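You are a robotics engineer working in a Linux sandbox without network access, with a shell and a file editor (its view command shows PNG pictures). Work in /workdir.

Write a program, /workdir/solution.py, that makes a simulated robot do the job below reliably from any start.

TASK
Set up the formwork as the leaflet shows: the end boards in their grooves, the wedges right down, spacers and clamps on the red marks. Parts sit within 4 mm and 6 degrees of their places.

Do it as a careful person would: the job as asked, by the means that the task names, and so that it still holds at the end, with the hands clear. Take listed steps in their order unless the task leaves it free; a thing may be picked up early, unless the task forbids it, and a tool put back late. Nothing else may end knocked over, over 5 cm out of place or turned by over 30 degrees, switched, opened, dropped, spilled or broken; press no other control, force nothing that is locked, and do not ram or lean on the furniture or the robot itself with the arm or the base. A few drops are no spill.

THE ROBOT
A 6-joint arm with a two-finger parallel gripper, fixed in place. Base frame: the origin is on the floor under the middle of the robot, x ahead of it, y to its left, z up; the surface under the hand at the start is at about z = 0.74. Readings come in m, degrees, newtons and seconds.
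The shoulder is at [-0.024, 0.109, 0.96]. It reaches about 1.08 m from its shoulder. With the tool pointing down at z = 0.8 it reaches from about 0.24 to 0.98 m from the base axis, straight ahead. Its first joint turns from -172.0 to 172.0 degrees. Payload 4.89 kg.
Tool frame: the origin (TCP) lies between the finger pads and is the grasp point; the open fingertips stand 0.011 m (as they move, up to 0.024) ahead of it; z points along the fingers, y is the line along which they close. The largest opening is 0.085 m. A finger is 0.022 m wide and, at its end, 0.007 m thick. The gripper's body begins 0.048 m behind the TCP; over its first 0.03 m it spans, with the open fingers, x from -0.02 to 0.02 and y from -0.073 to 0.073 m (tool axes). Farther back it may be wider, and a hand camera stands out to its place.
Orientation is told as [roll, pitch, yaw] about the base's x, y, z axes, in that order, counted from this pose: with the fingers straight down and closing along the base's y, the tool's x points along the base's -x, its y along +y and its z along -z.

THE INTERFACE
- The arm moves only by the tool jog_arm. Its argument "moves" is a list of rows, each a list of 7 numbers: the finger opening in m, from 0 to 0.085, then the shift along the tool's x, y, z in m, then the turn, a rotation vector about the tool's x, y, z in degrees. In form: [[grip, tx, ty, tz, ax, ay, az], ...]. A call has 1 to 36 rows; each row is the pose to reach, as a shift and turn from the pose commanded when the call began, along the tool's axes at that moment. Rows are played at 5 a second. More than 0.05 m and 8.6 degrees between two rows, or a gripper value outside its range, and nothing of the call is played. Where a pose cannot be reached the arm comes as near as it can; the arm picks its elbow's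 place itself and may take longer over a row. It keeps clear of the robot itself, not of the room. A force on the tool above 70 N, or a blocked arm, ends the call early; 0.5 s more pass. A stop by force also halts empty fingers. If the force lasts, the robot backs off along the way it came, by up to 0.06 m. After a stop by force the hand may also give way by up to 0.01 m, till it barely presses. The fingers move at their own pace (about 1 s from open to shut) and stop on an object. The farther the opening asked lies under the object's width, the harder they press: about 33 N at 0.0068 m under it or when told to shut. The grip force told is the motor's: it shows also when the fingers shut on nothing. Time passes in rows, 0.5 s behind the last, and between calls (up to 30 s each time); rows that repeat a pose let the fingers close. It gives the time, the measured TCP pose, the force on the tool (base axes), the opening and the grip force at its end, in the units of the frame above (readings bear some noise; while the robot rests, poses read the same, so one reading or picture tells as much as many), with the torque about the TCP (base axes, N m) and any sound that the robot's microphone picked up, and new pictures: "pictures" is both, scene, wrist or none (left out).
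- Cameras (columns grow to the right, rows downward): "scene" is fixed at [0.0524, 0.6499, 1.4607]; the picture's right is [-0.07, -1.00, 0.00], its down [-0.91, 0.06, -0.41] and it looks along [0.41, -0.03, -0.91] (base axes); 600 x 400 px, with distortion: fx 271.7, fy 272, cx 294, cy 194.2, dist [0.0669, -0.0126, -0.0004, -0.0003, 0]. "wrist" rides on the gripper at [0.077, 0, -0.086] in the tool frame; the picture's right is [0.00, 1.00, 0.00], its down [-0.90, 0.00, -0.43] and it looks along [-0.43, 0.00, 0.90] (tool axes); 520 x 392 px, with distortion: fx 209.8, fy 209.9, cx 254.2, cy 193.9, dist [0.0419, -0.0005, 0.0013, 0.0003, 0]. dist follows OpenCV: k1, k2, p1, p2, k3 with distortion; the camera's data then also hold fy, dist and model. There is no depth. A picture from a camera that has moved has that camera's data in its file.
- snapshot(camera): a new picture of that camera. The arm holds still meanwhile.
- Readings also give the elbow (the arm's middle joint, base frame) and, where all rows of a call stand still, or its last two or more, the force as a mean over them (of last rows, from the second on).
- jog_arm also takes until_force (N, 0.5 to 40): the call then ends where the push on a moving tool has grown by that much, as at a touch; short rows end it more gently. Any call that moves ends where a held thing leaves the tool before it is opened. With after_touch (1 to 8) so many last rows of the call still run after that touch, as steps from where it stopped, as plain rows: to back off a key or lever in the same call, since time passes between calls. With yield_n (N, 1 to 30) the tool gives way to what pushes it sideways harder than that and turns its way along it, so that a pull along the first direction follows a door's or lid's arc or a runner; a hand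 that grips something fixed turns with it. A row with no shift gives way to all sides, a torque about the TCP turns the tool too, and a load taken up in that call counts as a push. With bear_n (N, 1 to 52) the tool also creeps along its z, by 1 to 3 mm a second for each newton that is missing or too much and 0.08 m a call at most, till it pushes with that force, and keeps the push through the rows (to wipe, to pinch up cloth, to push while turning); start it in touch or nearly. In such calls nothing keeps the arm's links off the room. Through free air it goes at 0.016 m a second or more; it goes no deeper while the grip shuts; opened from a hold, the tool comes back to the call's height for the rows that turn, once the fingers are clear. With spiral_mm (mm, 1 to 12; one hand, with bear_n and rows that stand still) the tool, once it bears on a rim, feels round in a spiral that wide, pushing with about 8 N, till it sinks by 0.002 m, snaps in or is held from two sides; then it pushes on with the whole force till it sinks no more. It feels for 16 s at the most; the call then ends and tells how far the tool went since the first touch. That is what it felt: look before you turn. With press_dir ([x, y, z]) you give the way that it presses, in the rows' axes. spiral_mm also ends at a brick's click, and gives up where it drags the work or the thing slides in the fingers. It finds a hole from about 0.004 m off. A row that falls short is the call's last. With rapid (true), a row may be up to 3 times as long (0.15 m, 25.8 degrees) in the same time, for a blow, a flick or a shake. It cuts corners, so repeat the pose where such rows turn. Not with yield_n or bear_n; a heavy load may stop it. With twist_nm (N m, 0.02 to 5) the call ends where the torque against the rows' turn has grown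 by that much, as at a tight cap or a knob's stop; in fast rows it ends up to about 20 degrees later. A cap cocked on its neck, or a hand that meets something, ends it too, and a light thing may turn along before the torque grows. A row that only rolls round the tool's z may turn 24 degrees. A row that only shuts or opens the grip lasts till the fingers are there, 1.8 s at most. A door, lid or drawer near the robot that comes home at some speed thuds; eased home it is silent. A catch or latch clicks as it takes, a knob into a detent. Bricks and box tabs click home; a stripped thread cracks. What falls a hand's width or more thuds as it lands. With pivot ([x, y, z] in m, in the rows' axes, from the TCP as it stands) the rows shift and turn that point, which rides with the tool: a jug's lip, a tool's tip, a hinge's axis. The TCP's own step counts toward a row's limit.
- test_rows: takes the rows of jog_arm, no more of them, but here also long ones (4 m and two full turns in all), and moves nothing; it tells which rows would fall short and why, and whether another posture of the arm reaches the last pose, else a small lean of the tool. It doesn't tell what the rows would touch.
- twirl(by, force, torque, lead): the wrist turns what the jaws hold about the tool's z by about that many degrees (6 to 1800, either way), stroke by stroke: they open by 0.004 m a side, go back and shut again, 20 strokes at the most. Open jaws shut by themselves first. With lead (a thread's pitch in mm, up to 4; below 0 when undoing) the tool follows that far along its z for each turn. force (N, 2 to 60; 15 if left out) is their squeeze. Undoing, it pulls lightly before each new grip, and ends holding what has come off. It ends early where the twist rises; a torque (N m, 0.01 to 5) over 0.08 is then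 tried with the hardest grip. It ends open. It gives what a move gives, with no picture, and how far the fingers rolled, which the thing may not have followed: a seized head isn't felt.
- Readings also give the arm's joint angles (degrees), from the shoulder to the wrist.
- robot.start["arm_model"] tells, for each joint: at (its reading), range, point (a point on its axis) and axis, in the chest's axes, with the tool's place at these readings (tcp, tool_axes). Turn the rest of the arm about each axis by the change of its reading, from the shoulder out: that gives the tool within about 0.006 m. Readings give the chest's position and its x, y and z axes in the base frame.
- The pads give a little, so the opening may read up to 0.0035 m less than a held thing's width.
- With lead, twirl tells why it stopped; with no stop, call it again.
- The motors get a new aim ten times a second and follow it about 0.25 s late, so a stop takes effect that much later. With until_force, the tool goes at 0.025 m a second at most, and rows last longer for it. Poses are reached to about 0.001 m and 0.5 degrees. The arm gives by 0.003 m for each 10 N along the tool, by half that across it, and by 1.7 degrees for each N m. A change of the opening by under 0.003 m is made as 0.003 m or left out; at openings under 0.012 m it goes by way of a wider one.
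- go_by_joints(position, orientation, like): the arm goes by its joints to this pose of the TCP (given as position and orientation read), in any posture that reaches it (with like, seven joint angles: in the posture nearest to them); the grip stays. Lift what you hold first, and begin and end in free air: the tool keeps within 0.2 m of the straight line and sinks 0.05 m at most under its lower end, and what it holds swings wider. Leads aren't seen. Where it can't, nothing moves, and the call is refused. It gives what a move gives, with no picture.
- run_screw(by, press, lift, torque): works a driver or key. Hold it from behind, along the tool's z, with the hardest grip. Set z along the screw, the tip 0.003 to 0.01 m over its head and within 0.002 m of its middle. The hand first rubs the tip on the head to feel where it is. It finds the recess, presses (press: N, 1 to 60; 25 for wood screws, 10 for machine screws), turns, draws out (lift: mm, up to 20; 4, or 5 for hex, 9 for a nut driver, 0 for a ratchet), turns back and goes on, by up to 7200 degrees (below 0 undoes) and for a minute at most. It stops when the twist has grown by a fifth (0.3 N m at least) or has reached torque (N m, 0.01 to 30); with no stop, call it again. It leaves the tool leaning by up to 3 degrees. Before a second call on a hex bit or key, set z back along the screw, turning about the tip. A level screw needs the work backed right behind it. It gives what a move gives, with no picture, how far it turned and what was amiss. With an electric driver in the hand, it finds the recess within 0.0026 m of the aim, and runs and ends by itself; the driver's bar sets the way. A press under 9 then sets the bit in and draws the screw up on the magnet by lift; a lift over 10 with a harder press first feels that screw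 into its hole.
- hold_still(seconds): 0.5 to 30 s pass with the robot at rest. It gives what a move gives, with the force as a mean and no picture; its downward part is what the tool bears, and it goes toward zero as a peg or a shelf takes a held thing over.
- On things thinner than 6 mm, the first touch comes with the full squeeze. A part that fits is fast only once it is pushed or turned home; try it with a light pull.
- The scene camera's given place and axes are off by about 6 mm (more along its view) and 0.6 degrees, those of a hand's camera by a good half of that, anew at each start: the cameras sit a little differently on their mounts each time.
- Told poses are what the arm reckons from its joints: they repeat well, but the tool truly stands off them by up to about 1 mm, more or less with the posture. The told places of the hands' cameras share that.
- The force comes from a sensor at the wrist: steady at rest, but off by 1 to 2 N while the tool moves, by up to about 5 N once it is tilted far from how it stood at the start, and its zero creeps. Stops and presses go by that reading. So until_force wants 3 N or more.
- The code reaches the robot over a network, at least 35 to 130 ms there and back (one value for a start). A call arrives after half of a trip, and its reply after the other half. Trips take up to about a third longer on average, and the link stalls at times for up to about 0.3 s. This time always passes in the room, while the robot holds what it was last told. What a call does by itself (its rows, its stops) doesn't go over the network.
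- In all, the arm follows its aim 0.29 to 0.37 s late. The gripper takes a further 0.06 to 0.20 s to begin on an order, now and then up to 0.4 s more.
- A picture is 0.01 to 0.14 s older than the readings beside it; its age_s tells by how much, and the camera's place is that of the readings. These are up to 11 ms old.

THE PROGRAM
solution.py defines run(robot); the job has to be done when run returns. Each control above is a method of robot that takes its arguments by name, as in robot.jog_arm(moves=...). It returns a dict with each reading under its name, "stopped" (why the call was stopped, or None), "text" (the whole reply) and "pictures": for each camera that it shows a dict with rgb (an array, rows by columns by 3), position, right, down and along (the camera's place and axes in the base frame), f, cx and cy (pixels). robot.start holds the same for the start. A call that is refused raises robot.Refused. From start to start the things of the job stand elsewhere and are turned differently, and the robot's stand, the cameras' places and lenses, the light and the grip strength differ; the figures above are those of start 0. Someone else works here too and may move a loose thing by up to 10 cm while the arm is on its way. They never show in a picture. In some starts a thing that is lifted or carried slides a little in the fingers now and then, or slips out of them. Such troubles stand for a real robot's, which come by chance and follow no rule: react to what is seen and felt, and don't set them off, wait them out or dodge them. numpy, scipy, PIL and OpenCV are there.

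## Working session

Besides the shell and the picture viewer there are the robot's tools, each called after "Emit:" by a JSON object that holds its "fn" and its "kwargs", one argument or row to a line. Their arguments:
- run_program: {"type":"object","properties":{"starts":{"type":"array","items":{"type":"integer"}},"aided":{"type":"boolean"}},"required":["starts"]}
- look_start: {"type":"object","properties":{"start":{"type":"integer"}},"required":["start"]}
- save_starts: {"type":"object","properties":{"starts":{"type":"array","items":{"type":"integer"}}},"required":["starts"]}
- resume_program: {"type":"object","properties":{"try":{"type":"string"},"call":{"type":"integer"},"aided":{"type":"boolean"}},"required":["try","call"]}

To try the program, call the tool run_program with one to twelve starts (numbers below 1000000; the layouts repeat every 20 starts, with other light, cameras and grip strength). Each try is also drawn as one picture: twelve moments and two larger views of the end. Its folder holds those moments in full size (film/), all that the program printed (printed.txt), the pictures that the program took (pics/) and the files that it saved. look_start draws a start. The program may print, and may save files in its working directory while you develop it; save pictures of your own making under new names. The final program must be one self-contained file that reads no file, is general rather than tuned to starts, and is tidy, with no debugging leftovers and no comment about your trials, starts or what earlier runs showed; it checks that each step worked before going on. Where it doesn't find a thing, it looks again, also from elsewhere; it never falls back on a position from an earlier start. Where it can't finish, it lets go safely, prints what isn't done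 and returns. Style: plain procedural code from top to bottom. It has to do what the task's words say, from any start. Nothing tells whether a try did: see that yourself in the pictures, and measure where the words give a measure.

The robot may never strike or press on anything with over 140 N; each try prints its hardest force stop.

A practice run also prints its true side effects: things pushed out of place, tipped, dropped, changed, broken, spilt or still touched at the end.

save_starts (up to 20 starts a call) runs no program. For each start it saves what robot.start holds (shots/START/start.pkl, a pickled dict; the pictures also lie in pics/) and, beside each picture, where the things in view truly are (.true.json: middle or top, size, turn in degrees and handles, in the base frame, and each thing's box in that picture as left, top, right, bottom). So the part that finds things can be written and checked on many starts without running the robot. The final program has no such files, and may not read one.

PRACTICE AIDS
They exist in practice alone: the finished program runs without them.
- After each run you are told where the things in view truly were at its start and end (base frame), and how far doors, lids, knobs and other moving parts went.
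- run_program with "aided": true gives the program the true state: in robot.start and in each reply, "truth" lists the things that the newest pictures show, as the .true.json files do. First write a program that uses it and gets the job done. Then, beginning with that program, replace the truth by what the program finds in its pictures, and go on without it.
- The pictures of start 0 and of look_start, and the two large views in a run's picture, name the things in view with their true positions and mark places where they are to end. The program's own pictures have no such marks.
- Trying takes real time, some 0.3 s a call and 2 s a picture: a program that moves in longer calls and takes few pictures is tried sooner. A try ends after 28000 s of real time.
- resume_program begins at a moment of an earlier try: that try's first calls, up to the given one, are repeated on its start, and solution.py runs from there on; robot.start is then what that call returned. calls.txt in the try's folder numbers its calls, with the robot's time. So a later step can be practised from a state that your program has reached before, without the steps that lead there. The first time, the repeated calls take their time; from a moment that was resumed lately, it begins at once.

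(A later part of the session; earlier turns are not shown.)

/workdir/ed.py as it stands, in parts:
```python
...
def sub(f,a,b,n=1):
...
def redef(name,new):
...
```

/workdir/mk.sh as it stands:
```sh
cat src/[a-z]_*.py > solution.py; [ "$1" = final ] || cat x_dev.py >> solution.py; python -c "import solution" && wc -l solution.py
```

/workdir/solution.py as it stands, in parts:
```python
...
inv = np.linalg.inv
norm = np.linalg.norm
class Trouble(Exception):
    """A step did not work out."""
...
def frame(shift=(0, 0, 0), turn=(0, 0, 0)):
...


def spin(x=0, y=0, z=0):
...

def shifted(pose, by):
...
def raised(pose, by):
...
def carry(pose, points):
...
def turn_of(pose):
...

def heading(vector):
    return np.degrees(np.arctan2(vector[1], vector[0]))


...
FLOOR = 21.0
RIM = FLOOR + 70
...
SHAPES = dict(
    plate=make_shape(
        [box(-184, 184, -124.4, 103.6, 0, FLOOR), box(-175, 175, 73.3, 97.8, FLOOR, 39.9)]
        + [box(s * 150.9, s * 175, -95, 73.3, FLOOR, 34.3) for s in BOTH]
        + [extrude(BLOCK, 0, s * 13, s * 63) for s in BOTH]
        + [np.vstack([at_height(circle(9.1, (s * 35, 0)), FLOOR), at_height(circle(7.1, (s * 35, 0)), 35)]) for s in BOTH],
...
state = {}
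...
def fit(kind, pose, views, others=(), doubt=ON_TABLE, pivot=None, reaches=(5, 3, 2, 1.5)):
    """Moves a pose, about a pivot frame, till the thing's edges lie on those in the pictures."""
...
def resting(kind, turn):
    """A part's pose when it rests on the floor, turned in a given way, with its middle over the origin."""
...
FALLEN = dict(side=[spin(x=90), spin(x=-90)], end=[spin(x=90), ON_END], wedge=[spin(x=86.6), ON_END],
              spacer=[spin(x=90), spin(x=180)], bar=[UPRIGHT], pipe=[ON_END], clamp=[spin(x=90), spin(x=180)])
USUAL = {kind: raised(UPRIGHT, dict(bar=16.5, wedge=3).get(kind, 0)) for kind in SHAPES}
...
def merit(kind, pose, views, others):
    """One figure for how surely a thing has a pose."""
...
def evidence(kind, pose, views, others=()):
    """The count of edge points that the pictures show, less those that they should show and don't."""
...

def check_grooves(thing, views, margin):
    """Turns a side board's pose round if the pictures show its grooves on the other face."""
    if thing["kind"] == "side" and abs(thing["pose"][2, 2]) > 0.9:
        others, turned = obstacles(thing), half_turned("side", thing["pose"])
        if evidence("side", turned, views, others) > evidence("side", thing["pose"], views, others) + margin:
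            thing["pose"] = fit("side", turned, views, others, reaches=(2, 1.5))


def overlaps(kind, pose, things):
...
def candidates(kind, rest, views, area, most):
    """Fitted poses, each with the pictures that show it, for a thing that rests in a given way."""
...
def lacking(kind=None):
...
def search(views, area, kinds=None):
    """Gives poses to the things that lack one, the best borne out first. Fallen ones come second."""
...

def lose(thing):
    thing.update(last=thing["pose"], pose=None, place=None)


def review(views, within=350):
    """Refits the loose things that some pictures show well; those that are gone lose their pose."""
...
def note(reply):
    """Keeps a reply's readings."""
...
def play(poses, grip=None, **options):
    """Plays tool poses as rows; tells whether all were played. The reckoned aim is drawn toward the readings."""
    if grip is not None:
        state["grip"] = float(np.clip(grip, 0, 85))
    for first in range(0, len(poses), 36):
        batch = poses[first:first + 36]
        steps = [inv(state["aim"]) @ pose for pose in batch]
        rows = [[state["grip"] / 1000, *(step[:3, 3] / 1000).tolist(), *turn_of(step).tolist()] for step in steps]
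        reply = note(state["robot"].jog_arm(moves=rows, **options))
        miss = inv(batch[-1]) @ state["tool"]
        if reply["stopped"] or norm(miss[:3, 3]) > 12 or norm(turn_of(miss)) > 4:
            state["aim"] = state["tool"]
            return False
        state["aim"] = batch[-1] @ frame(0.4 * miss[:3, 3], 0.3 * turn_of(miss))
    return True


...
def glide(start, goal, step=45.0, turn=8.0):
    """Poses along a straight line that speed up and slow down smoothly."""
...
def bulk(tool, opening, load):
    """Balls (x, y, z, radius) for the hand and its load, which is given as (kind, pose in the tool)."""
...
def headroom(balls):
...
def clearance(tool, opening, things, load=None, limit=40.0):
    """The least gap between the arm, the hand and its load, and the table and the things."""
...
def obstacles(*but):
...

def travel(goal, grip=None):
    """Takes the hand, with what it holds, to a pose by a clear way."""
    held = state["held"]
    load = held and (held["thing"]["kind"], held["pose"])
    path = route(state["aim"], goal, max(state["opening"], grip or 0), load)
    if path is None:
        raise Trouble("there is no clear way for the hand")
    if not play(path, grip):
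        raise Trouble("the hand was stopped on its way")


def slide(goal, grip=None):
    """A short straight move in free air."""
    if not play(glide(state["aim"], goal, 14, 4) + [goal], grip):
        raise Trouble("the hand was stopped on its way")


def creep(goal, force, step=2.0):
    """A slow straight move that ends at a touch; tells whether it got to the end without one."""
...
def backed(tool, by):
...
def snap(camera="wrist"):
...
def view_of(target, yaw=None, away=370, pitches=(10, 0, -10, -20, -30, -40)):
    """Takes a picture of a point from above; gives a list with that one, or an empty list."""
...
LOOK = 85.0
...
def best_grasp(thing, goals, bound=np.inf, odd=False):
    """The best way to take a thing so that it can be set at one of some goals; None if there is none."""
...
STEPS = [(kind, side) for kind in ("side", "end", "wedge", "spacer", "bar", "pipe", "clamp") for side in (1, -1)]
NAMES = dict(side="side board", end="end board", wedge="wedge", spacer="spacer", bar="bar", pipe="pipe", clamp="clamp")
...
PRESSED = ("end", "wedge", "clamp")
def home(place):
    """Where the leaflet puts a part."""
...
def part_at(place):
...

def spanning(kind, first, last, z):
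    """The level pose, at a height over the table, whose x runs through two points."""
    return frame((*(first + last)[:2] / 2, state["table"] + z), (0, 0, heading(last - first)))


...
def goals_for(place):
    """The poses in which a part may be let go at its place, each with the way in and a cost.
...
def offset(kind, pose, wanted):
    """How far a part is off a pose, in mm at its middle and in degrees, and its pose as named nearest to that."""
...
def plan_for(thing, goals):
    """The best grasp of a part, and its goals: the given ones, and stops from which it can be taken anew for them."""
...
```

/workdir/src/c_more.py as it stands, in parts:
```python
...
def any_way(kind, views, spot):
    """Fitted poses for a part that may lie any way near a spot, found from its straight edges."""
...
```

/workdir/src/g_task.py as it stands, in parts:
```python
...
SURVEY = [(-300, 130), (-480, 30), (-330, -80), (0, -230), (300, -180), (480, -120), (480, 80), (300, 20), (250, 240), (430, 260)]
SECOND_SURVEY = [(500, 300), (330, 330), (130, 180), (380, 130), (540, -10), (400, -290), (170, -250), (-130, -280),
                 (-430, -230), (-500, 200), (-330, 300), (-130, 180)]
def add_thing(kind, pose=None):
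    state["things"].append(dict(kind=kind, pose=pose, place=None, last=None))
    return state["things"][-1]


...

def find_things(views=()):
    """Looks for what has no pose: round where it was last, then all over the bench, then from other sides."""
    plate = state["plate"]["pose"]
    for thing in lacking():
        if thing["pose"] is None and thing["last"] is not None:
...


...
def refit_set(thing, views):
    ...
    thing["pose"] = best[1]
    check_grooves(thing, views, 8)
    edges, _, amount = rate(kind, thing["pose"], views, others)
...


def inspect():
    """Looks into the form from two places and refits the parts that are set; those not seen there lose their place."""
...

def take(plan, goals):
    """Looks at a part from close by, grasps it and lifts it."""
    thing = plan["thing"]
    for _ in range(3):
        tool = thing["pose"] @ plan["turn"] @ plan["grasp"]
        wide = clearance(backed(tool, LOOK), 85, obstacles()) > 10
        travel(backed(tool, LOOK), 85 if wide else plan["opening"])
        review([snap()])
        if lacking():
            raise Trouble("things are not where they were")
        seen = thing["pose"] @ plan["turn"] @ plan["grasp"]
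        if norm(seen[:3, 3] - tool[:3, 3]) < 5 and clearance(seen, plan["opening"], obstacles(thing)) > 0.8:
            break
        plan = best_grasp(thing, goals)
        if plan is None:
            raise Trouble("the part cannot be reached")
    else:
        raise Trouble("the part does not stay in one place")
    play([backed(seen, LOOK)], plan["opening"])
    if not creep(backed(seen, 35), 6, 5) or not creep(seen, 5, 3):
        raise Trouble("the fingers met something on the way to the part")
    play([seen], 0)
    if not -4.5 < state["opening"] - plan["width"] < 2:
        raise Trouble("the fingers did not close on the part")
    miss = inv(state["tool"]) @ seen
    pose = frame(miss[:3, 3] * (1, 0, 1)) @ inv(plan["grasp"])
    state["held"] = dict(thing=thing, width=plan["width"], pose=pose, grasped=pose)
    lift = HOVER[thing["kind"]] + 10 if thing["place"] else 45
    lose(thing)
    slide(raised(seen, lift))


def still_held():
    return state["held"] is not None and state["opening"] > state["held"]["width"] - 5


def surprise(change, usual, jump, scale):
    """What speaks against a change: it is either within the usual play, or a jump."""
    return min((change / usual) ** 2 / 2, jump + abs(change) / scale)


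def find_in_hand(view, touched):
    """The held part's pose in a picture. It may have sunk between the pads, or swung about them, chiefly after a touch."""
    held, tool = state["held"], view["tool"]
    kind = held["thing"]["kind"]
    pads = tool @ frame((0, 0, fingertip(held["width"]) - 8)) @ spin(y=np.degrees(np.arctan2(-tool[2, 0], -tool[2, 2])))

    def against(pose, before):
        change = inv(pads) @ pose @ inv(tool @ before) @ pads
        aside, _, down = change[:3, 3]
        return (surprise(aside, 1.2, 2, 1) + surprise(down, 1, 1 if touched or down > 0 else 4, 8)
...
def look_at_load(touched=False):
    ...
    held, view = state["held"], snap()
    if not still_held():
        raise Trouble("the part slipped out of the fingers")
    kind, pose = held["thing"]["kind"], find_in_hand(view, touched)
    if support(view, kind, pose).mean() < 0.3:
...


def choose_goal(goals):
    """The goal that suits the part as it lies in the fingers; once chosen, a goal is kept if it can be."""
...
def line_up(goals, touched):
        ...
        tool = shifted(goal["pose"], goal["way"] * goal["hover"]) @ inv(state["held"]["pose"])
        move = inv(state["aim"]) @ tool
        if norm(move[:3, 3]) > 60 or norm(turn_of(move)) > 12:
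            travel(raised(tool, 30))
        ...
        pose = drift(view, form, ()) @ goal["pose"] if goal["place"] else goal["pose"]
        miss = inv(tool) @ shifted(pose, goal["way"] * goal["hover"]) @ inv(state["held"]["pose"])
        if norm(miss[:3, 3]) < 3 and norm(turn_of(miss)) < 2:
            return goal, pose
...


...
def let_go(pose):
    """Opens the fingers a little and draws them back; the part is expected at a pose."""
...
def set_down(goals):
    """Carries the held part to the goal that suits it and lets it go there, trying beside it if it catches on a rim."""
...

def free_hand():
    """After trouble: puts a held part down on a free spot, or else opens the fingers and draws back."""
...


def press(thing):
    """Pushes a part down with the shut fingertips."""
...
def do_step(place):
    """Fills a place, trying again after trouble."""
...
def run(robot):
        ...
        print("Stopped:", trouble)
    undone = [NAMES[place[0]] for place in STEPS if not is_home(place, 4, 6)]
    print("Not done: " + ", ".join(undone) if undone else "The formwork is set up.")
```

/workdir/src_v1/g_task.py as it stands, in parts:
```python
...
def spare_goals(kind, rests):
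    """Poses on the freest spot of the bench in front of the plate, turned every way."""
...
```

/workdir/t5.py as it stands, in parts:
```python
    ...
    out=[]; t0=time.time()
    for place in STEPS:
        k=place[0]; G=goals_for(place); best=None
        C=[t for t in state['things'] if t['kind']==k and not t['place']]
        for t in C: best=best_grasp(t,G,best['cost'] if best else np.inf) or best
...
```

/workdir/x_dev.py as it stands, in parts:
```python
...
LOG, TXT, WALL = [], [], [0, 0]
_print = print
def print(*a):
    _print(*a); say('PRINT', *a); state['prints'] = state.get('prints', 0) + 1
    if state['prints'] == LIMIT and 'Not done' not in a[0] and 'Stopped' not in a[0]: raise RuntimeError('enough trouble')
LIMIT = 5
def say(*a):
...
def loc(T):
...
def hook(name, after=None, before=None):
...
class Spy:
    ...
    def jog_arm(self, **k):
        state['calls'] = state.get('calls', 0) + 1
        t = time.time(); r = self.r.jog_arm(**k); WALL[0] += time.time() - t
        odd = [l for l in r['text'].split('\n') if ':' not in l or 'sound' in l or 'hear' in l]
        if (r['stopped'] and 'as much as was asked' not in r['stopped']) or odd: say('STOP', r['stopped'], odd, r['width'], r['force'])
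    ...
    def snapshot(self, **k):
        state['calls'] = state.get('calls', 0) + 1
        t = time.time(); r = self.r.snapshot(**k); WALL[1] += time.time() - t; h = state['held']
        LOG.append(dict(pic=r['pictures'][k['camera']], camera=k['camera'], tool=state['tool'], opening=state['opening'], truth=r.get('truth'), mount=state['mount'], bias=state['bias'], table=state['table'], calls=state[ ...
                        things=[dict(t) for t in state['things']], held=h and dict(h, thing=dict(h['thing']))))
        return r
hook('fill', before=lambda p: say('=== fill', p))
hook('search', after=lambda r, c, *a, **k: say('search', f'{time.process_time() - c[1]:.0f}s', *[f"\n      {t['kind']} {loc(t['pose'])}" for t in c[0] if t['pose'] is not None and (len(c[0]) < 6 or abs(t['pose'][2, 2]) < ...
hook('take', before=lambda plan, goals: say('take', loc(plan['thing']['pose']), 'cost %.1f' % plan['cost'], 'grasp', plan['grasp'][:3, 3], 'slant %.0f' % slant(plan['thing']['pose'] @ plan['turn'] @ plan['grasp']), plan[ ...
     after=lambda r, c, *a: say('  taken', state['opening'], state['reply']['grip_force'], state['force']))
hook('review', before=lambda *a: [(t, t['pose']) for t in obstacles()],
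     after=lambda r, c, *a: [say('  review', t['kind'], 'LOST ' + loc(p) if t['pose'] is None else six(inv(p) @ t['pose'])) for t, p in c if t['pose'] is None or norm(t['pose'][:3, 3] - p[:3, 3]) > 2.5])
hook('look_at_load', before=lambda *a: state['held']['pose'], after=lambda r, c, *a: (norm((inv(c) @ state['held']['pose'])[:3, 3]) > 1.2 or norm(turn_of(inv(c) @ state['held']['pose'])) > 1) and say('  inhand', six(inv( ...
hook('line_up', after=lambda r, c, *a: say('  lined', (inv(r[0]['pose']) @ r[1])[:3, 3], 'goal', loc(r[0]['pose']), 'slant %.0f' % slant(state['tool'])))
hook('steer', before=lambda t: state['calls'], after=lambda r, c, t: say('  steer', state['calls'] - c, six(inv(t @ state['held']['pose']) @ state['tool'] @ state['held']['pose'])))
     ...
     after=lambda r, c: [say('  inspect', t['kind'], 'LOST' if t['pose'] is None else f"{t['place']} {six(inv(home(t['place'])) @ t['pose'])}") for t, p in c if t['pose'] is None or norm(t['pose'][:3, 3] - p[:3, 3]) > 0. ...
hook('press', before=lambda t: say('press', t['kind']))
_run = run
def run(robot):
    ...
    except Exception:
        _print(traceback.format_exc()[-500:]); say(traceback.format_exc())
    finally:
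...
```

View /workdir/v/a.png

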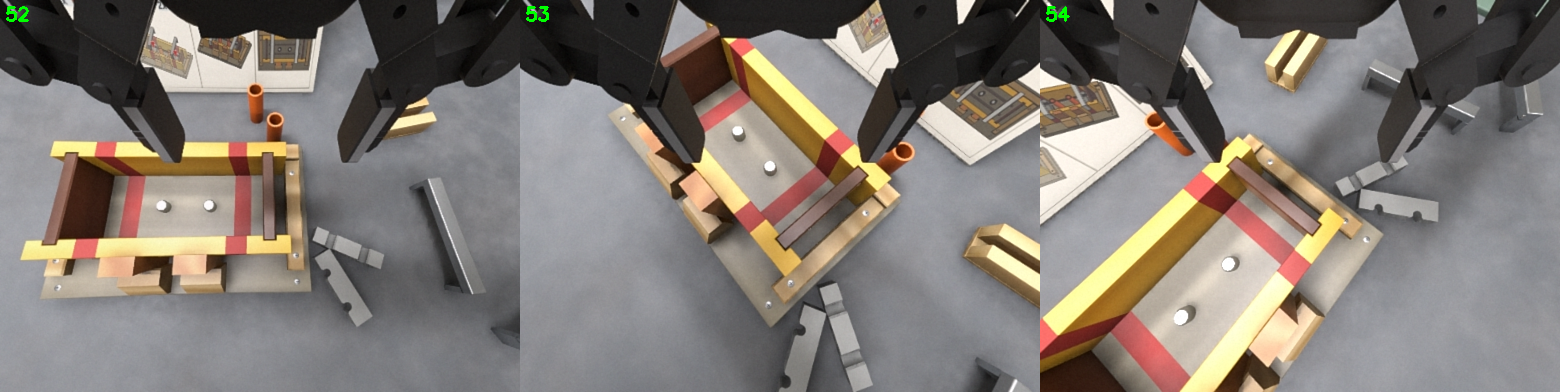

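```bash
cd /workdir && cat > /tmp/e5.py <<'EOF'
from ed import *
redef('check_grooves','''
def check_grooves(thing, views, margin):
    """Turns a side board's pose round if the pictures show its grooves on the other face."""
    if thing["kind"] == "side":
        others, turned = obstacles(thing), thing["pose"] @ spin(z=180)
        if evidence("side", turned, views, others) > evidence("side", thing["pose"], views, others) + margin:
            thing["pose"] = fit("side", turned, views, others, reaches=(2, 1.5))
''')
sub('c_find','''    thing.update(last=thing["pose"], pose=None, place=None)''','''    thing.update(last=middle_of(thing), pose=None, place=None, searches=0)''')
sub('c_find','def lose(thing):','''def middle_of(thing):
    return carry(thing["pose"], SHAPES[thing["kind"]]["middle"])


def lose(thing):''')
sub('g','place=None, last=None))','place=None, last=None, searches=0))')
redef('find_things','''
def views_round(spot, away, most=5):
    """Takes pictures of a spot from above and from round about."""
    views, yaw = [], heading(spot)
    aside = np.cross((0, 0, 130), spot) / norm(spot[:2])
    for shift, turn, pitches in ((0, -70, (-10, -20, 0)), (0, 0, (-20, -30, -40)), (0, 70, (-10, -20, 0)), (0, 150, (-10, 0)),
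                                 (0, 20, (10, 0)), (1, 0, (0, -15, -30)), (-1, 0, (0, -15, -30)), (0, 0, (-45,))):
        if len(views) < most:
            views += view_of(spot + shift * aside, yaw + turn, away, pitches)
    return views


def likeliest(views, spot):
    """Of the things that lack a pose, the one that pictures round a spot bear out best, as (merit, kind, pose)."""
    known, rated = obstacles(), [(0, None, None)]
    for kind in filter(lacking, SHAPES) if len(views) > 2 else ():
        rests = [USUAL[kind]] + [resting(kind, turn) for turn in FALLEN.get(kind, ())]
        poses = [pose for rest in rests for pose, _ in candidates(kind, rest, views, (frame((*spot[:2], state["table"])), -230, 230, -230, 230), 4)]
        poses += [fit(kind, home(place), views, known, (2, 2, 0.15, 0.02, 0.02, 2)) for place in STEPS
                  if place[0] == kind and norm(home(place)[:3, 3] - spot) < 300]
        rated += [(merit(kind, pose, views, known), kind, pose) for pose in poses if not overlaps(kind, pose, known)]
        rated += [(merit(kind, pose, views, known) - 0.04, kind, pose) for pose in any_way(kind, views, spot)]
    return max(rated, key=lambda entry: entry[0])


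def hunt(spot):
    """Looks round a spot for things that lack a pose, and makes sure of each from close by."""
    wide = views_round(np.r_[spot[:2], state["table"] + 20], 340)
    review(wide, 400)
    while lacking():
        worth, kind, pose = likeliest(wide, spot)
        if worth < 0.33:
            return
        centre = carry(pose, SHAPES[kind]["middle"])
        close = views_round(centre, 190 + 0.8 * SHAPES[kind]["radius"])
        review(close)
        worth, kind, pose = likeliest(close if len(close) > 3 else close + wide, centre)
        if worth < 0.45:
            return
        thing = min(lacking(kind), key=lambda each: np.inf if each["last"] is None else norm(each["last"] - centre))
        thing["pose"] = pose
        check_grooves(thing, close, 0)


def find_things(views=()):
    """Looks for what has no pose: round where it was last, in the form, all over the bench, then from other sides."""
    plate = state["plate"]["pose"]
    for thing in lacking():
        thing["searches"] += 1
        if thing["pose"] is None and thing["last"] is not None:
            hunt(thing["last"])
    views = list(views)
    for spots in (SURVEY, SECOND_SURVEY):
        if lacking():
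            views += [view for spot in spots for view in view_of(carry(plate, (*spot, 0)))]
            review(views, 450)
            search(views, (plate, -620, 640, -400, 440))
    for spot in ((0, 0), (-330, 50), (330, -100), (330, 150), (0, 200), (0, -250)):
        if lacking():
            hunt(carry(plate, (*spot, 0)))
''')
redef('take','''
def take(plan, goals):
    """Looks at a part from close by, grasps it and lifts it."""
    thing, missing = plan["thing"], len(lacking())
    for _ in range(3):
        tool = thing["pose"] @ plan["turn"] @ plan["grasp"]
        wide = clearance(backed(tool, LOOK), 85, obstacles()) > 10
        travel(backed(tool, LOOK), 85 if wide else plan["opening"])
        review([snap()])
        if len(lacking()) > missing:
            raise Trouble("things are not where they were")
        seen = thing["pose"] @ plan["turn"] @ plan["grasp"]
        if is_near(seen, tool, 5, 5) and clearance(seen, plan["opening"], obstacles(thing)) > 0.8:
            break
        plan = best_grasp(thing, goals, odd=True)
        if plan is None:
            raise Trouble("the part cannot be reached")
    else:
        raise Trouble("the part does not stay in one place")
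    lift = max(45, state["table"] + RIM + 12 - carry(thing["pose"], SHAPES[thing["kind"]]["corners"])[:, 2].min()) if on_plate(thing) else 0
    lose(thing)
    play([backed(seen, LOOK)], plan["opening"])
    if not creep(backed(seen, 35), 6, 5) or not creep(seen, 5, 3):
        raise Trouble("the fingers met something on the way to the part")
    play([seen], 0)
    if not -4.5 < state["opening"] - plan["width"] < 2.5:
        raise Trouble("the fingers did not close on the part")
    miss = inv(state["tool"]) @ seen
    pose = frame(miss[:3, 3] * (1, 0, 1)) @ inv(plan["grasp"])
    state["held"] = dict(thing=thing, width=plan["width"], pose=pose, grasped=pose)
    if not lift:
        slide(raised(seen, 45))
    elif not creep(raised(seen, lift), 20, 4):
        check_hold()
        creep(seen, 5)
        let_go(None)
        raise Trouble("the part is stuck")
''')
sub('g','''def surprise(''','''def check_hold():
    if not still_held():
        raise Trouble("the part slipped out of the fingers")


def surprise(''')
sub('g','''    if not still_held():
        raise Trouble("the part slipped out of the fingers")
    kind, pose = held''','''    check_hold()
    kind, pose = held''')
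sub('g','''        if not still_held():
            raise Trouble("the part slipped out of the fingers")
        if height''','''        check_hold()
        if height''')
sub('g','''        move = inv(state["aim"]) @ tool
        if norm(move[:3, 3]) > 60 or norm(turn_of(move)) > 12:''','''        if not is_near(state["aim"], tool, 60, 12):''')
sub('g','''        miss = inv(tool) @ shifted(pose, goal["way"] * goal["hover"]) @ inv(state["held"]["pose"])
        if norm(miss[:3, 3]) < 3 and norm(turn_of(miss)) < 2:''','''        if is_near(tool, shifted(pose, goal["way"] * goal["hover"]) @ inv(state["held"]["pose"]), 3, 2):''')
sub('a','def heading(vector):','''def is_near(pose, other, shift, turn):
    return norm(pose[:3, 3] - other[:3, 3]) < shift and norm(turn_of(inv(pose) @ other)) < turn


def heading(vector):''')
sub('d','''        reply = note(state["robot"].jog_arm(moves=rows, **options))
        miss = inv(batch[-1]) @ state["tool"]
        if reply["stopped"] or norm(miss[:3, 3]) > 12 or norm(turn_of(miss)) > 4:
''','''        try:
            reply = note(state["robot"].jog_arm(moves=rows, **options))
        except state["robot"].Refused as refusal:
            raise Trouble(f"a move was refused ({refusal})") from refusal
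        miss = inv(batch[-1]) @ state["tool"]
        if reply["stopped"] or not is_near(batch[-1], state["tool"], 12, 4):
''')
sub('d','''    if not play(path, grip):
        raise Trouble("the hand was stopped on its way")''','''    follow(path, grip)''')
sub('d','''    if not play(glide(state["aim"], goal, 14, 4) + [goal], grip):
        raise Trouble("the hand was stopped on its way")''','''    follow(glide(state["aim"], goal, 14, 4) + [goal], grip)''')
sub('d','def travel(goal','''def still_held():
    return state["held"] is not None and state["opening"] > state["held"]["width"] - 5


def check_hold():
    if state["held"] is not None and not still_held():
        raise Trouble("the part slipped out of the fingers")


def follow(path, grip):
    """Plays a path through free air."""
    played = play(path, grip)
    check_hold()
    if not played:
        raise Trouble("the hand was stopped on its way")


def travel(goal''')
s=open('src/g_task.py').read(); a=s.index('def still_held'); b=s.index('def surprise'); open('src/g_task.py','w').write(s[:a]+s[b:])
sub('f','def spanning(','''def on_plate(thing):
    x, y, z = carry(inv(state["plate"]["pose"]) @ thing["pose"], SHAPES[thing["kind"]]["probes"]).T
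    return ((abs(x) < 182) & (y > -122) & (y < 102) & (z > FLOOR - 4)).any()


def spanning(''')
redef('free_hand','''
def put_away():
    """Puts the held part down on a free spot, by touch alone."""
    held = state["held"]
    goal = choose_goal(spare_goals(held["thing"]))
    tool = goal["pose"] @ inv(held["pose"])
    travel(raised(tool, 50))
    creep(raised(tool, -20), 4)
    held["thing"]["last"] = state["tool"][:3, 3]
    let_go(None)


def free_hand():
    """After trouble: puts a held part away, or else opens the fingers and draws back."""
    held = state["held"]
    if held is not None:
        play([state["aim"]] * 4)
    if still_held():
        put_away()
        return
    if held is not None:
        held["thing"]["last"], state["held"] = state["tool"][:3, 3], None
    if state["grip"] == 0:
        play([state["aim"]], state["opening"] + 12)
    if headroom(bulk(state["aim"], state["opening"], None)) < 110:
        play(glide(state["aim"], backed(state["aim"], 45), 10))
''')
redef('fill','''
def move_part(parts, goals):
    """Takes the handiest of some parts to one of some goals, or to a stop on the way; tells whether one could be taken."""
    plans = [(plan, goals) for thing in parts if (plan := best_grasp(thing, goals, 20))]
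    plans = plans or [option for thing in parts if (option := plan_for(thing, goals))[0]]
    if not plans:
        return False
    plan, goals = min(plans, key=lambda option: option[0]["cost"])
    take(plan, goals)
    set_down(goals)
    thing = plan["thing"]
    if thing["place"]:
        inspect()
    else:
        review(views_round(middle_of(thing), 200 + SHAPES[thing["kind"]]["radius"], 3), 450)
    return True


def set_after(place):
    """The parts that are set and belong to later steps than a place."""
    return [part for other in STEPS[STEPS.index(place):] if other[0] != place[0] and (part := part_at(other))]


def fill(place):
    """One move toward filling a place: what is in the way goes first, then the part is set or pressed home."""
    kind, part = place[0], part_at(place)
    loose = [thing for thing in obstacles() if thing["kind"] in NAMES and not thing["place"]]
    strays = sorted(filter(on_plate, loose), key=lambda thing: -middle_of(thing)[2])
    for thing in strays:
        for other in STEPS:
            if other[0] == thing["kind"] and not part_at(other) and sits(thing, other, 3.2, 4.5):
                pose = offset(other[0], thing["pose"], home(other))[2]
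                thing.update(place=other, pose=pose, let_go=pose)
                return
    if part is not None and kind in PRESSED and part["pose"][2, 3] > home(place)[2, 3] + 2:
        press(part)
        inspect()
        return
    for thing in strays + set_after(place)[-1:]:
        if move_part([thing], goals_for(place) if thing["kind"] == kind and not part and not set_after(place) else spare_goals(thing)):
            return
    parts = [part] if part else [thing for thing in loose if thing["kind"] == kind]
    if not parts:
        raise Trouble("none was found")
    if not move_part(parts, goals_for(place)):
        raise Trouble("it cannot be taken as it lies")
''')
redef('is_home','''
def sits(part, place, shift, turn):
    off = offset(place[0], part["pose"], home(place))
    return off[0] < shift and off[1] < turn and off[2][2, 3] < home(place)[2, 3] + 0.8 * shift


def is_home(place, strict=False):
    part = part_at(place)
    return part is not None and sits(part, place, *((3.2, 4.5) if strict else (4, 6)))
''')
redef('do_step','''
def assemble():
    """Works on the first place that isn't filled, till all are. After trouble it frees the hand and looks anew."""
    tries, troubled = dict.fromkeys(STEPS, 0), False
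    while True:
        place = next((each for each in STEPS if not is_home(each, tries[each] < 4 and not set_after(each))), None)
        if place is None and not troubled:
            return
        place = place or STEPS[-1]
        tries[place] += 1
        if tries[place] > 30:
            raise Trouble(f"the {NAMES[place[0]]} did not come to sit right")
        try:
            if troubled:
                free_hand()
            if any(thing["searches"] < 2 or thing["kind"] == place[0] for thing in lacking()):
                find_things()
            if troubled:
                inspect()
            else:
                fill(place)
            troubled = False
        except Trouble as trouble:
            print(f"{NAMES[place[0]]}: {trouble}")
            troubled = True
''')
sub('g','''        for place in STEPS:
            do_step(place)
''','''        assemble()
''')
sub('g','not is_home(place, 4, 6)]','not is_home(place)]')
# dev
sub('x_dev.py',"LIMIT = 5","LIMIT = 9\nDROPS = 6\nDICE = np.random.default_rng(int(time.time() * 1000) % 100000)")
sub('x_dev.py',"    _print(*a); say('PRINT', *a); state['prints'] = state.get('prints', 0) + 1\n","    say('PRINT', *a); state['prints'] = state.get('prints', 0) + ('slipped' not in a[0]); state['slips'] = state.get('slips', 0) + ('slipped' in a[0])\n    if 'slipped' in a[0]: return\n    if 'set up' in a[0] or 'Not done' in a[0]: _print(*a, state['slips'], 'slips', state['prints'] - 1, 'other')\n")
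sub('x_dev.py',"        t = time.time(); r = self.r.jog_arm(**k); WALL[0] += time.time() - t\n","""        h = state['held']
        if h and 'fate' not in h: h['fate'] = int(DICE.integers(2, 45)) if DROPS > state.get('drops', 0) and DICE.random() < 0.35 and not any(l in KEEP for l in [h['thing']['kind']]) else 10 ** 6
        if h and state['grip'] == 0 and h['fate'] < len(k['moves']) and 'until_force' not in k:
            n = h['fate']; h['fate'] = 10 ** 6; state['drops'] = state.get('drops', 0) + 1
            rows = [list(x) for x in k['moves'][:n + 3]]
            for x in rows[n:]: x[0] = min(0.085, h['width'] / 1000 + 0.007)
            self.r.jog_arm(moves=rows); r = dict(self.r.jog_arm(moves=[[0] * 7])); state['calls'] += 1
            r['stopped'] = 'test drop'; say('DROP', h['thing']['kind'], r['width']); return r
        if h and 'until_force' not in k: h['fate'] -= len(k['moves'])
        t = time.time(); r = self.r.jog_arm(**k); WALL[0] += time.time() - t
""")
sub('x_dev.py',"LIMIT = 9\n","LIMIT = 9\nKEEP = ()\n")
sub('x_dev.py',"hook('press'","""def lie(kind, p):
    l = inv(state['plate']['pose']) @ p
    return f"{carry(l, SHAPES[kind]['middle'])} up{[round(float(x), 2) for x in l[2, :3]]}"
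hook('hunt', before=lambda s: say('hunt', carry(inv(state['plate']['pose']), s)[:2], [t['kind'] for t in lacking()]))
hook('likeliest', after=lambda r, c, v, s: say('  likeliest', len(v), '%.2f' % r[0], r[1], r[1] and lie(r[1], r[2])))
hook('put_away', before=lambda: say('put_away'))
hook('press'""")
sub('x_dev.py',"say('take', loc(plan['thing']['pose']),","say('take', plan['thing']['kind'], lie(plan['thing']['kind'], plan['thing']['pose']),")
sub('x_dev.py',"plan['opening'], 'detour' * (goals[0]['place'] is None))","plan['width'], plan['opening'])")
sub('x_dev.py',"'goal', loc(r[0]['pose'])","'goal', r[0]['place'] or lie(state['held']['thing']['kind'], r[0]['pose'])")
sub('x_dev.py',"_print(traceback.format_exc()[-500:])","_print(traceback.format_exc()[-60:])")
EOF
python /tmp/e5.py && sh mk.sh && python -m pyflakes solution.py 2>/dev/null | head; export OMP_NUM_THREADS=1; python t5.py 0 8 9 13 | cut -c1-250
```

```text
1830 solution.py
0 si 2/0/0|si 3/15/15|en 0/0/0|en 1/0/0|we 2/0/3|we 15/30/30|sp 5/0/18|sp 8/0/18|ba 8/0/16|ba 8/4/16|pi 0/0/0|pi 0/0/0|cl 4/15/15/11|cl 3/15/15/16 8s
8 si 0/0/0|si 1/0/0|en 0/0/0|en 0/0/0|we 2/0/3|we 2/0/3|sp 5/0/18|sp 5/0/18|ba 9/12/16|ba 12/16/16|pi 0/0/0|pi 0/0/0|cl 3/15/15|cl 3/15/15/16 9s
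9 si 1/0/0|si 2/8/8|en 0/0/0|en 0/0/0|we 2/0/3|we 3/0/3|sp 5/0/18|sp 5/0/18|ba 13/16/16|ba 16/20/16|pi 0/0/0|pi 0/0/0|cl 3/15/15|cl 3/15/15/16 8s
13 si 1/0/0|si 1/0/0|en 0/0/0|en 0/0/0|we 2/0/3|we 2/0/3|sp 5/0/18|sp 5/0/18|ba 8/0/16|ba 8/0/16|pi 0/0/0|pi 0/0/0|cl 3/15/15|cl 3/15/15/16 9s
```

Emit:
{"fn": "run_program", "kwargs": {
  "starts": [15,12,16,2,5,7,10,13],
  "aided": true
}}

```text
start 15: the program ran to its end; ended at 2659 s after 1014 calls; force stops 0; side effects: form spacer1 is still touched; picture: runs/011_start15/film.png
truly, at the start (base frame, m): side board middle [0.673, 0.291, 0.775], turned 165.0 degrees; end board middle [0.76, -0.159, 0.775], turned 8.0 degrees; oak wedge middle [0.811, -0.235, 0.782], turned -142.0 degrees; bar spacer middle [0.432, -0.224, 0.753], turned 72.0 degrees; reinforcing bar middle [0.693, 0.488, 0.757], turned -72.0 degrees; duct pipe middle [0.807, 0.05, 0.775], turned 101.0 degrees; form clamp middle [0.537, -0.325, 0.761], turned -87.0 degrees; side board middle [0.654, 0.375, 0.775], turned 4.0 degrees; end board middle [0.71, -0.201, 0.775], turned 11.0 degrees; oak wedge middle [0.988, -0.234, 0.757], turned 4.0 degrees; bar spacer middle [0.537, -0.186, 0.753], turned 121.0 degrees; reinforcing bar middle [0.706, 0.449, 0.757], turned -72.0 degrees; duct pipe middle [0.724, -0.448, 0.775], turned -179.0 degrees; form clamp middle [0.605, -0.406, 0.761], turned 83.0 degrees; leaflet middle [0.952, 0.135, 0.873], turned -87.0 degrees
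truly, at the end (base frame, m): side board middle [0.557, 0.06, 0.796], turned 90.0 degrees; end board middle [0.619, 0.185, 0.796], turned 90.0 degrees; oak wedge middle [0.539, 0.022, 0.804], turned -90.0 degrees; bar spacer middle [0.62, -0.022, 0.859], turned -180.0 degrees; reinforcing bar middle [0.693, 0.488, 0.757], turned -72.0 degrees; duct pipe middle [0.807, 0.05, 0.775], turned 101.0 degrees; form clamp middle [0.537, -0.325, 0.761], turned -87.0 degrees; side board middle [0.683, 0.061, 0.796], turned -90.0 degrees; end board middle [0.62, -0.064, 0.796], turned 90.0 degrees; oak wedge middle [0.539, 0.098, 0.804], turned 90.0 degrees; bar spacer middle [0.621, -0.004, 0.772], turned -179.0 degrees; reinforcing bar middle [0.706, 0.449, 0.757], turned -72.0 degrees; duct pipe middle [0.724, -0.448, 0.775], turned -179.0 degrees; form clamp middle [0.605, -0.406, 0.761], turned 83.0 degrees; wedge stand middle [0.89, -0.178, 0.758], turned -63.0 degrees; leaflet middle [0.952, 0.135, 0.873], turned -87.0 degrees
^^^^^^^^^^^^^^^^^^^^^^^^^^^^^^
RuntimeError: enough trouble

start 12: the program ran to its end; ended at 2135 s after 902 calls; force stops 0; side effects: none; picture: runs/011_start12/film.png
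truly, at the start (base frame, m): side board middle [0.358, 0.676, 0.775], turned -130.0 degrees; end board middle [0.706, 0.364, 0.775], turned 33.0 degrees; oak wedge middle [0.797, 0.509, 0.782], turned -26.0 degrees; bar spacer middle [0.558, 0.283, 0.753], turned 171.0 degrees; reinforcing bar middle [0.226, 0.867, 0.757], turned -38.0 degrees; duct pipe middle [0.969, 0.367, 0.775], turned -169.0 degrees; form clamp middle [0.852, 0.248, 0.761], turned 121.0 degrees; side board middle [0.319, 0.74, 0.775], turned 50.0 degrees; end board middle [0.76, 0.37, 0.775], turned 46.0 degrees; oak wedge middle [0.838, 0.388, 0.788], turned -43.0 degrees; bar spacer middle [0.695, 0.271, 0.753], turned -48.0 degrees; reinforcing bar middle [0.258, 0.842, 0.757], turned -38.0 degrees; duct pipe middle [1.014, 0.277, 0.775], turned -154.0 degrees; form clamp middle [0.711, 0.093, 0.761], turned 151.0 degrees
truly, at the end (base frame, m): side board middle [0.458, 0.472, 0.796], turned 135.0 degrees; end board middle [0.414, 0.605, 0.796], turned 135.0 degrees; oak wedge middle [0.419, 0.486, 0.804], turned 135.0 degrees; bar spacer middle [0.441, 0.579, 0.774], turned -134.0 degrees; reinforcing bar middle [0.505, 0.516, 0.79], turned 61.0 degrees; side board middle [0.547, 0.561, 0.796], turned -45.0 degrees; end board middle [0.59, 0.428, 0.796], turned 135.0 degrees; oak wedge middle [0.472, 0.432, 0.804], turned -45.0 degrees; bar spacer middle [0.564, 0.455, 0.774], turned 47.0 degrees; reinforcing bar middle [0.064, 0.618, 0.745], turned 0.0 degrees; leaflet middle [0.673, 0.788, 0.873], turned -49.0 degrees; wedge stand middle [0.814, 0.411, 0.758], turned -43.0 degrees; bar rack middle [0.242, 0.854, 0.75], turned -38.0 degrees
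Not done: bar, bar, pipe, pipe, clamp, clamp 5 slips 2 other

start 16: the program ran to its end; ended at 1400 s after 553 calls; force stops 0; side effects: none; picture: runs/011_start16/film.png
truly, at the start (base frame, m): side board middle [0.615, 0.367, 0.775], turned -178.0 degrees; end board middle [0.644, -0.178, 0.775], turned 24.0 degrees; oak wedge middle [0.727, -0.125, 0.747], turned 25.0 degrees; bar spacer middle [0.439, -0.129, 0.753], turned -118.0 degrees; reinforcing bar middle [0.739, 0.549, 0.757], turned -61.0 degrees; duct pipe middle [0.796, 0.003, 0.775], turned -148.0 degrees; form clamp middle [0.577, -0.276, 0.761], turned -83.0 degrees; side board middle [0.665, 0.425, 0.775], turned -2.0 degrees; end board middle [0.697, -0.176, 0.775], turned 4.0 degrees; oak wedge middle [0.779, -0.266, 0.788], turned -79.0 degrees; bar spacer middle [0.555, -0.13, 0.753], turned -113.0 degrees; reinforcing bar middle [0.759, 0.513, 0.757], turned -61.0 degrees; duct pipe middle [0.743, -0.027, 0.775], turned 33.0 degrees; form clamp middle [0.481, -0.396, 0.761], turned -147.0 degrees; wedge stand middle [0.772, -0.232, 0.758], turned -79.0 degrees; leaflet middle [0.945, 0.105, 0.873], turned -90.0 degrees
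truly, at the end (base frame, m): side board middle [0.682, 0.11, 0.796], turned -90.0 degrees; end board middle [0.62, -0.015, 0.796], turned 90.0 degrees; oak wedge middle [0.54, 0.149, 0.804], turned 90.0 degrees; bar spacer middle [0.62, 0.024, 0.774], turned 0.0 degrees; reinforcing bar middle [0.645, 0.111, 0.783], turned 180.0 degrees; duct pipe middle [0.62, 0.145, 0.796], turned -143.0 degrees; form clamp middle [0.62, 0.026, 0.824], turned -90.0 degrees; side board middle [0.558, 0.11, 0.796], turned 90.0 degrees; end board middle [0.62, 0.235, 0.796], turned 90.0 degrees; oak wedge middle [0.539, 0.072, 0.804], turned -90.0 degrees; bar spacer middle [0.621, 0.197, 0.774], turned 0.0 degrees; reinforcing bar middle [0.595, 0.11, 0.783], turned 180.0 degrees; duct pipe middle [0.62, 0.075, 0.796], turned 47.0 degrees; form clamp middle [0.62, 0.195, 0.824], turned -90.0 degrees; leaflet middle [0.945, 0.105, 0.873], turned -90.0 degrees; bar rack middle [0.738, 0.555, 0.75], turned -68.0 degrees
The formwork is set up. 5 slips 0 other

start 2: the program ran to its end; ended at 966 s after 367 calls; force stops 0; side effects: none; picture: runs/011_start2/film.png
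truly, at the start (base frame, m): side board middle [0.245, 0.725, 0.775], turned -132.0 degrees; end board middle [0.678, 0.395, 0.775], turned 48.0 degrees; oak wedge middle [0.622, 0.62, 0.782], turned -165.0 degrees; bar spacer middle [0.486, 0.282, 0.753], turned 177.0 degrees; reinforcing bar middle [0.061, 0.831, 0.757], turned -20.0 degrees; duct pipe middle [0.816, 0.549, 0.775], turned 17.0 degrees; form clamp middle [0.608, 0.295, 0.761], turned -47.0 degrees; side board middle [0.245, 0.846, 0.775], turned 47.0 degrees; end board middle [0.697, 0.434, 0.775], turned 54.0 degrees; oak wedge middle [0.769, 0.456, 0.788], turned -50.0 degrees; bar spacer middle [0.566, 0.377, 0.753], turned -5.0 degrees; reinforcing bar middle [0.099, 0.818, 0.757], turned -20.0 degrees; duct pipe middle [0.77, 0.307, 0.775], turned 125.0 degrees; form clamp middle [0.717, 0.153, 0.761], turned -5.0 degrees
truly, at the end (base frame, m): side board middle [0.476, 0.631, 0.796], turned -45.0 degrees; end board middle [0.342, 0.674, 0.796], turned 135.0 degrees; oak wedge middle [0.445, 0.583, 0.776], turned -78.0 degrees; bar spacer middle [0.486, 0.282, 0.753], turned 177.0 degrees; reinforcing bar middle [0.061, 0.831, 0.757], turned -20.0 degrees; duct pipe middle [0.816, 0.549, 0.775], turned 17.0 degrees; form clamp middle [0.608, 0.295, 0.761], turned -47.0 degrees; side board middle [0.386, 0.543, 0.796], turned 135.0 degrees; end board middle [0.519, 0.498, 0.796], turned 135.0 degrees; oak wedge middle [0.401, 0.503, 0.804], turned -45.0 degrees; bar spacer middle [0.566, 0.377, 0.753], turned -5.0 degrees; reinforcing bar middle [0.099, 0.818, 0.757], turned -20.0 degrees; duct pipe middle [0.77, 0.307, 0.775], turned 125.0 degrees; form clamp middle [0.717, 0.153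, 0.761], turned -5.0 degrees; leaflet middle [0.609, 0.831, 0.873], turned -43.0 degrees; wedge stand middle [0.747, 0.482, 0.758], turned -50.0 degrees
^^^^^^^^^^^^^^^^^^^^^^^^^^^^^^
RuntimeError: enough trouble

start 5: the program ran to its end; ended at 1490 s after 537 calls; force stops 0; side effects: none; picture: runs/011_start5/film.png
truly, at the start (base frame, m): side board middle [0.253, 0.564, 0.775], turned -130.0 degrees; end board middle [0.681, 0.318, 0.775], turned 35.0 degrees; oak wedge middle [0.668, 0.462, 0.782], turned -147.0 degrees; bar spacer middle [0.472, 0.15, 0.753], turned 149.0 degrees; reinforcing bar middle [0.1, 0.746, 0.757], turned -23.0 degrees; duct pipe middle [0.903, 0.268, 0.775], turned -93.0 degrees; form clamp middle [0.733, 0.137, 0.761], turned 152.0 degrees; side board middle [0.288, 0.729, 0.775], turned 57.0 degrees; end board middle [0.732, 0.345, 0.775], turned 51.0 degrees; oak wedge middle [0.82, 0.339, 0.788], turned -43.0 degrees; bar spacer middle [0.67, 0.237, 0.753], turned -68.0 degrees; reinforcing bar middle [0.138, 0.73, 0.757], turned -23.0 degrees; duct pipe middle [0.826, 0.25, 0.775], turned -135.0 degrees; form clamp middle [0.805, 0.065, 0.761], turned -67.0 degrees; wedge stand middle [0.795, 0.362, 0.758], turned -43.0 degrees
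truly, at the end (base frame, m): side board middle [0.422, 0.436, 0.796], turned 135.0 degrees; end board middle [0.377, 0.569, 0.796], turned -45.0 degrees; oak wedge middle [0.382, 0.451, 0.804], turned -45.0 degrees; bar spacer middle [0.531, 0.416, 0.772], turned -135.0 degrees; reinforcing bar middle [0.1, 0.746, 0.757], turned -23.0 degrees; duct pipe middle [0.903, 0.268, 0.775], turned -93.0 degrees; form clamp middle [0.733, 0.137, 0.761], turned 152.0 degrees; side board middle [0.509, 0.525, 0.796], turned -45.0 degrees; end board middle [0.554, 0.392, 0.796], turned 135.0 degrees; oak wedge middle [0.436, 0.397, 0.804], turned -45.0 degrees; bar spacer middle [0.523, 0.42, 0.819], turned 49.0 degrees; reinforcing bar middle [0.138, 0.73, 0.757], turned -23.0 degrees; duct pipe middle [0.826, 0.25, 0.775], turned -135.0 degrees; form clamp middle [0.805, 0.065, 0.761], turned -67.0 degrees; leaflet middle [0.744, 0.632, 0.873], turned -45.0 degrees; wedge stand middle [0.795, 0.362, 0.758], turned -43.0 degrees
^^^^^^^^^^^^^^^^^^^^^^^^^^^^^^
RuntimeError: enough trouble

start 7: the program ran to its end; ended at 3365 s after 1289 calls; force stops 0; side effects: none; picture: runs/011_start7/film.png
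truly, at the start (base frame, m): side board middle [0.274, 0.717, 0.775], turned -133.0 degrees; end board middle [0.664, 0.388, 0.775], turned 36.0 degrees; oak wedge middle [0.682, 0.629, 0.782], turned 30.0 degrees; bar spacer middle [0.439, 0.296, 0.753], turned 79.0 degrees; reinforcing bar middle [0.14, 0.858, 0.757], turned -29.0 degrees; duct pipe middle [0.563, 0.311, 0.775], turned 160.0 degrees; form clamp middle [0.875, 0.365, 0.761], turned -63.0 degrees; side board middle [0.405, 0.774, 0.775], turned 43.0 degrees; end board middle [0.754, 0.422, 0.775], turned 36.0 degrees; oak wedge middle [0.834, 0.447, 0.788], turned -43.0 degrees; bar spacer middle [0.7, 0.278, 0.753], turned -139.0 degrees; reinforcing bar middle [0.176, 0.838, 0.757], turned -29.0 degrees; duct pipe middle [0.914, 0.487, 0.775], turned -22.0 degrees; form clamp middle [0.669, 0.16, 0.761], turned -37.0 degrees
truly, at the end (base frame, m): side board middle [0.458, 0.543, 0.796], turned 135.0 degrees; end board middle [0.412, 0.675, 0.796], turned 135.0 degrees; oak wedge middle [0.472, 0.503, 0.804], turned 135.0 degrees; bar spacer middle [0.443, 0.645, 0.774], turned 45.0 degrees; reinforcing bar middle [0.485, 0.569, 0.783], turned -135.0 degrees; duct pipe middle [0.52, 0.568, 0.801], turned -171.0 degrees; form clamp middle [0.875, 0.365, 0.761], turned -63.0 degrees; side board middle [0.546, 0.632, 0.796], turned -45.0 degrees; end board middle [0.59, 0.499, 0.796], turned 135.0 degrees; oak wedge middle [0.418, 0.557, 0.804], turned 135.0 degrees; bar spacer middle [0.563, 0.526, 0.774], turned -135.0 degrees; reinforcing bar middle [0.519, 0.605, 0.783], turned -135.0 degrees; duct pipe middle [0.914, 0.487, 0.775], turned -22.0 degrees; form clamp middle [0.669, 0.16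, 0.761], turned -37.0 degrees
^^^^^^^^^^^^^^^^^^^^^^^^^^^^^^
RuntimeError: enough trouble

start 10: the program ran to its end; ended at 768 s after 259 calls; force stops 0; side effects: none; picture: runs/011_start10/film.png
truly, at the start (base frame, m): side board middle [0.571, 0.325, 0.775], turned -174.0 degrees; end board middle [0.617, -0.173, 0.775], turned 0.0 degrees; oak wedge middle [0.792, -0.019, 0.782], turned -65.0 degrees; bar spacer middle [0.52, -0.129, 0.753], turned 88.0 degrees; reinforcing bar middle [0.547, 0.562, 0.757], turned -60.0 degrees; duct pipe middle [0.411, -0.157, 0.775], turned 74.0 degrees; form clamp middle [0.61, -0.28, 0.761], turned -90.0 degrees; side board middle [0.736, 0.404, 0.775], turned 7.0 degrees; end board middle [0.706, -0.148, 0.775], turned -7.0 degrees; oak wedge middle [0.791, -0.277, 0.782], turned -42.0 degrees; bar spacer middle [0.579, -0.13, 0.753], turned 87.0 degrees; reinforcing bar middle [0.567, 0.526, 0.757], turned -60.0 degrees; duct pipe middle [0.88, -0.216, 0.775], turned -25.0 degrees; form clamp middle [0.664, -0.321, 0.761], turned -87.0 degrees
truly, at the end (base frame, m): side board middle [0.683, 0.11, 0.796], turned -90.0 degrees; end board middle [0.619, -0.015, 0.796], turned 90.0 degrees; oak wedge middle [0.792, -0.019, 0.782], turned -65.0 degrees; bar spacer middle [0.52, -0.129, 0.753], turned 88.0 degrees; reinforcing bar middle [0.547, 0.562, 0.757], turned -60.0 degrees; duct pipe middle [0.411, -0.157, 0.775], turned 74.0 degrees; form clamp middle [0.61, -0.28, 0.761], turned -90.0 degrees; side board middle [0.556, 0.11, 0.796], turned 90.0 degrees; end board middle [0.735, -0.155, 0.747], turned -42.0 degrees; oak wedge middle [0.791, -0.277, 0.782], turned -42.0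 degrees; bar spacer middle [0.579, -0.13, 0.753], turned 87.0 degrees; reinforcing bar middle [0.567, 0.526, 0.757], turned -60.0 degrees; duct pipe middle [0.88, -0.216, 0.775], turned -25.0 degrees; form clamp middle [0.664, -0.321, 0.761], turned -87.0 degrees; leaflet middle [0.929, 0.067, 0.873], turned -88.0 degrees; wedge stand middle [0.794, -0.185, 0.758], turned -102.0 degrees
^^^^^^^^^^^^^^^^^^^^^^^^^^^^^^
RuntimeError: enough trouble

start 13: the program ran to its end; ended at 925 s after 361 calls; force stops 0; side effects: none; picture: runs/011_start13/film.png
truly, at the start (base frame, m): side board middle [0.595, 0.307, 0.775], turned 176.0 degrees; end board middle [0.587, -0.197, 0.775], turned 14.0 degrees; oak wedge middle [0.777, -0.168, 0.788], turned -105.0 degrees; bar spacer middle [0.357, -0.177, 0.753], turned -35.0 degrees; reinforcing bar middle [0.736, 0.498, 0.757], turned -99.0 degrees; duct pipe middle [0.842, -0.348, 0.775], turned -6.0 degrees; form clamp middle [0.634, -0.333, 0.761], turned -91.0 degrees; side board middle [0.61, 0.366, 0.775], turned 2.0 degrees; end board middle [0.653, -0.241, 0.775], turned -12.0 degrees; oak wedge middle [0.76, -0.234, 0.788], turned -105.0 degrees; bar spacer middle [0.474, -0.187, 0.753], turned 125.0 degrees; reinforcing bar middle [0.73, 0.458, 0.757], turned -99.0 degrees; duct pipe middle [0.821, 0.003, 0.775], turned -126.0 degrees; form clamp middle [0.581, -0.438, 0.761], turned -108.0 degrees
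truly, at the end (base frame, m): side board middle [0.556, 0.06, 0.796], turned 90.0 degrees; end board middle [0.619, -0.065, 0.796], turned 90.0 degrees; oak wedge middle [0.644, 0.038, 0.775], turned 11.0 degrees; bar spacer middle [0.357, -0.177, 0.753], turned -35.0 degrees; reinforcing bar middle [0.736, 0.498, 0.757], turned -99.0 degrees; duct pipe middle [0.842, -0.348, 0.775], turned -6.0 degrees; form clamp middle [0.634, -0.333, 0.761], turned -91.0 degrees; side board middle [0.683, 0.06, 0.796], turned -90.0 degrees; end board middle [0.619, 0.185, 0.796], turned 90.0 degrees; oak wedge middle [0.539, 0.022, 0.806], turned -90.0 degrees; bar spacer middle [0.474, -0.187, 0.753], turned 125.0 degrees; reinforcing bar middle [0.73, 0.458, 0.757], turned -99.0 degrees; duct pipe middle [0.821, 0.003, 0.775], turned -126.0 degrees; form clamp middle [0.581, -0.438, 0.761], turned -108.0 degrees; leaflet middle [0.958, 0.035, 0.873], turned -90.0 degrees; wedge stand middle [0.769, -0.201, 0.758], turned -105.0 degrees
^^^^^^^^^^^^^^^^^^^^^^^^^^^^^^
RuntimeError: enough trouble
```

```bash
cd /workdir && cat > tr.sh <<'EOF'
# usage: sh tr.sh RUN  -> condensed story
grep "DROP\|STOP\|PRINT\|likeliest\| take \|LOST\|put_away\|press\|cpu\|Error" runs/$1*/trace.txt | grep -v "test drop\|slipped\|raise " | sed 's/; the commanded pose is now the measured one//; s/stopped in //; s/ grasp \[[^]]*\]//; s/ c[0-9]* p/ p/; s/  */ /g; s/\[ /[/g; s/\.[0-9]\([] ]\)/\1/g' | awk '/ take /{ if ($0 ~ /up\[-?0\.?0?, -?0\.?0?, -?1/ && $0 !~ /cost [2-9][0-9]/) next } {print}' | cut -c1-130
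EOF
for s in 10 13 2 5; do echo "### $s"; sh tr.sh 011_start$s/ | uniq -f2; done
```

```text
### 10
### 13
### 2
### 5grep: runs/011_start10/*/trace.txt: No such file or directory
grep: runs/011_start13/*/trace.txt: No such file or directory
grep: runs/011_start2/*/trace.txt: No such file or directory
grep: runs/011_start5/*/trace.txt: No such file or directory
```

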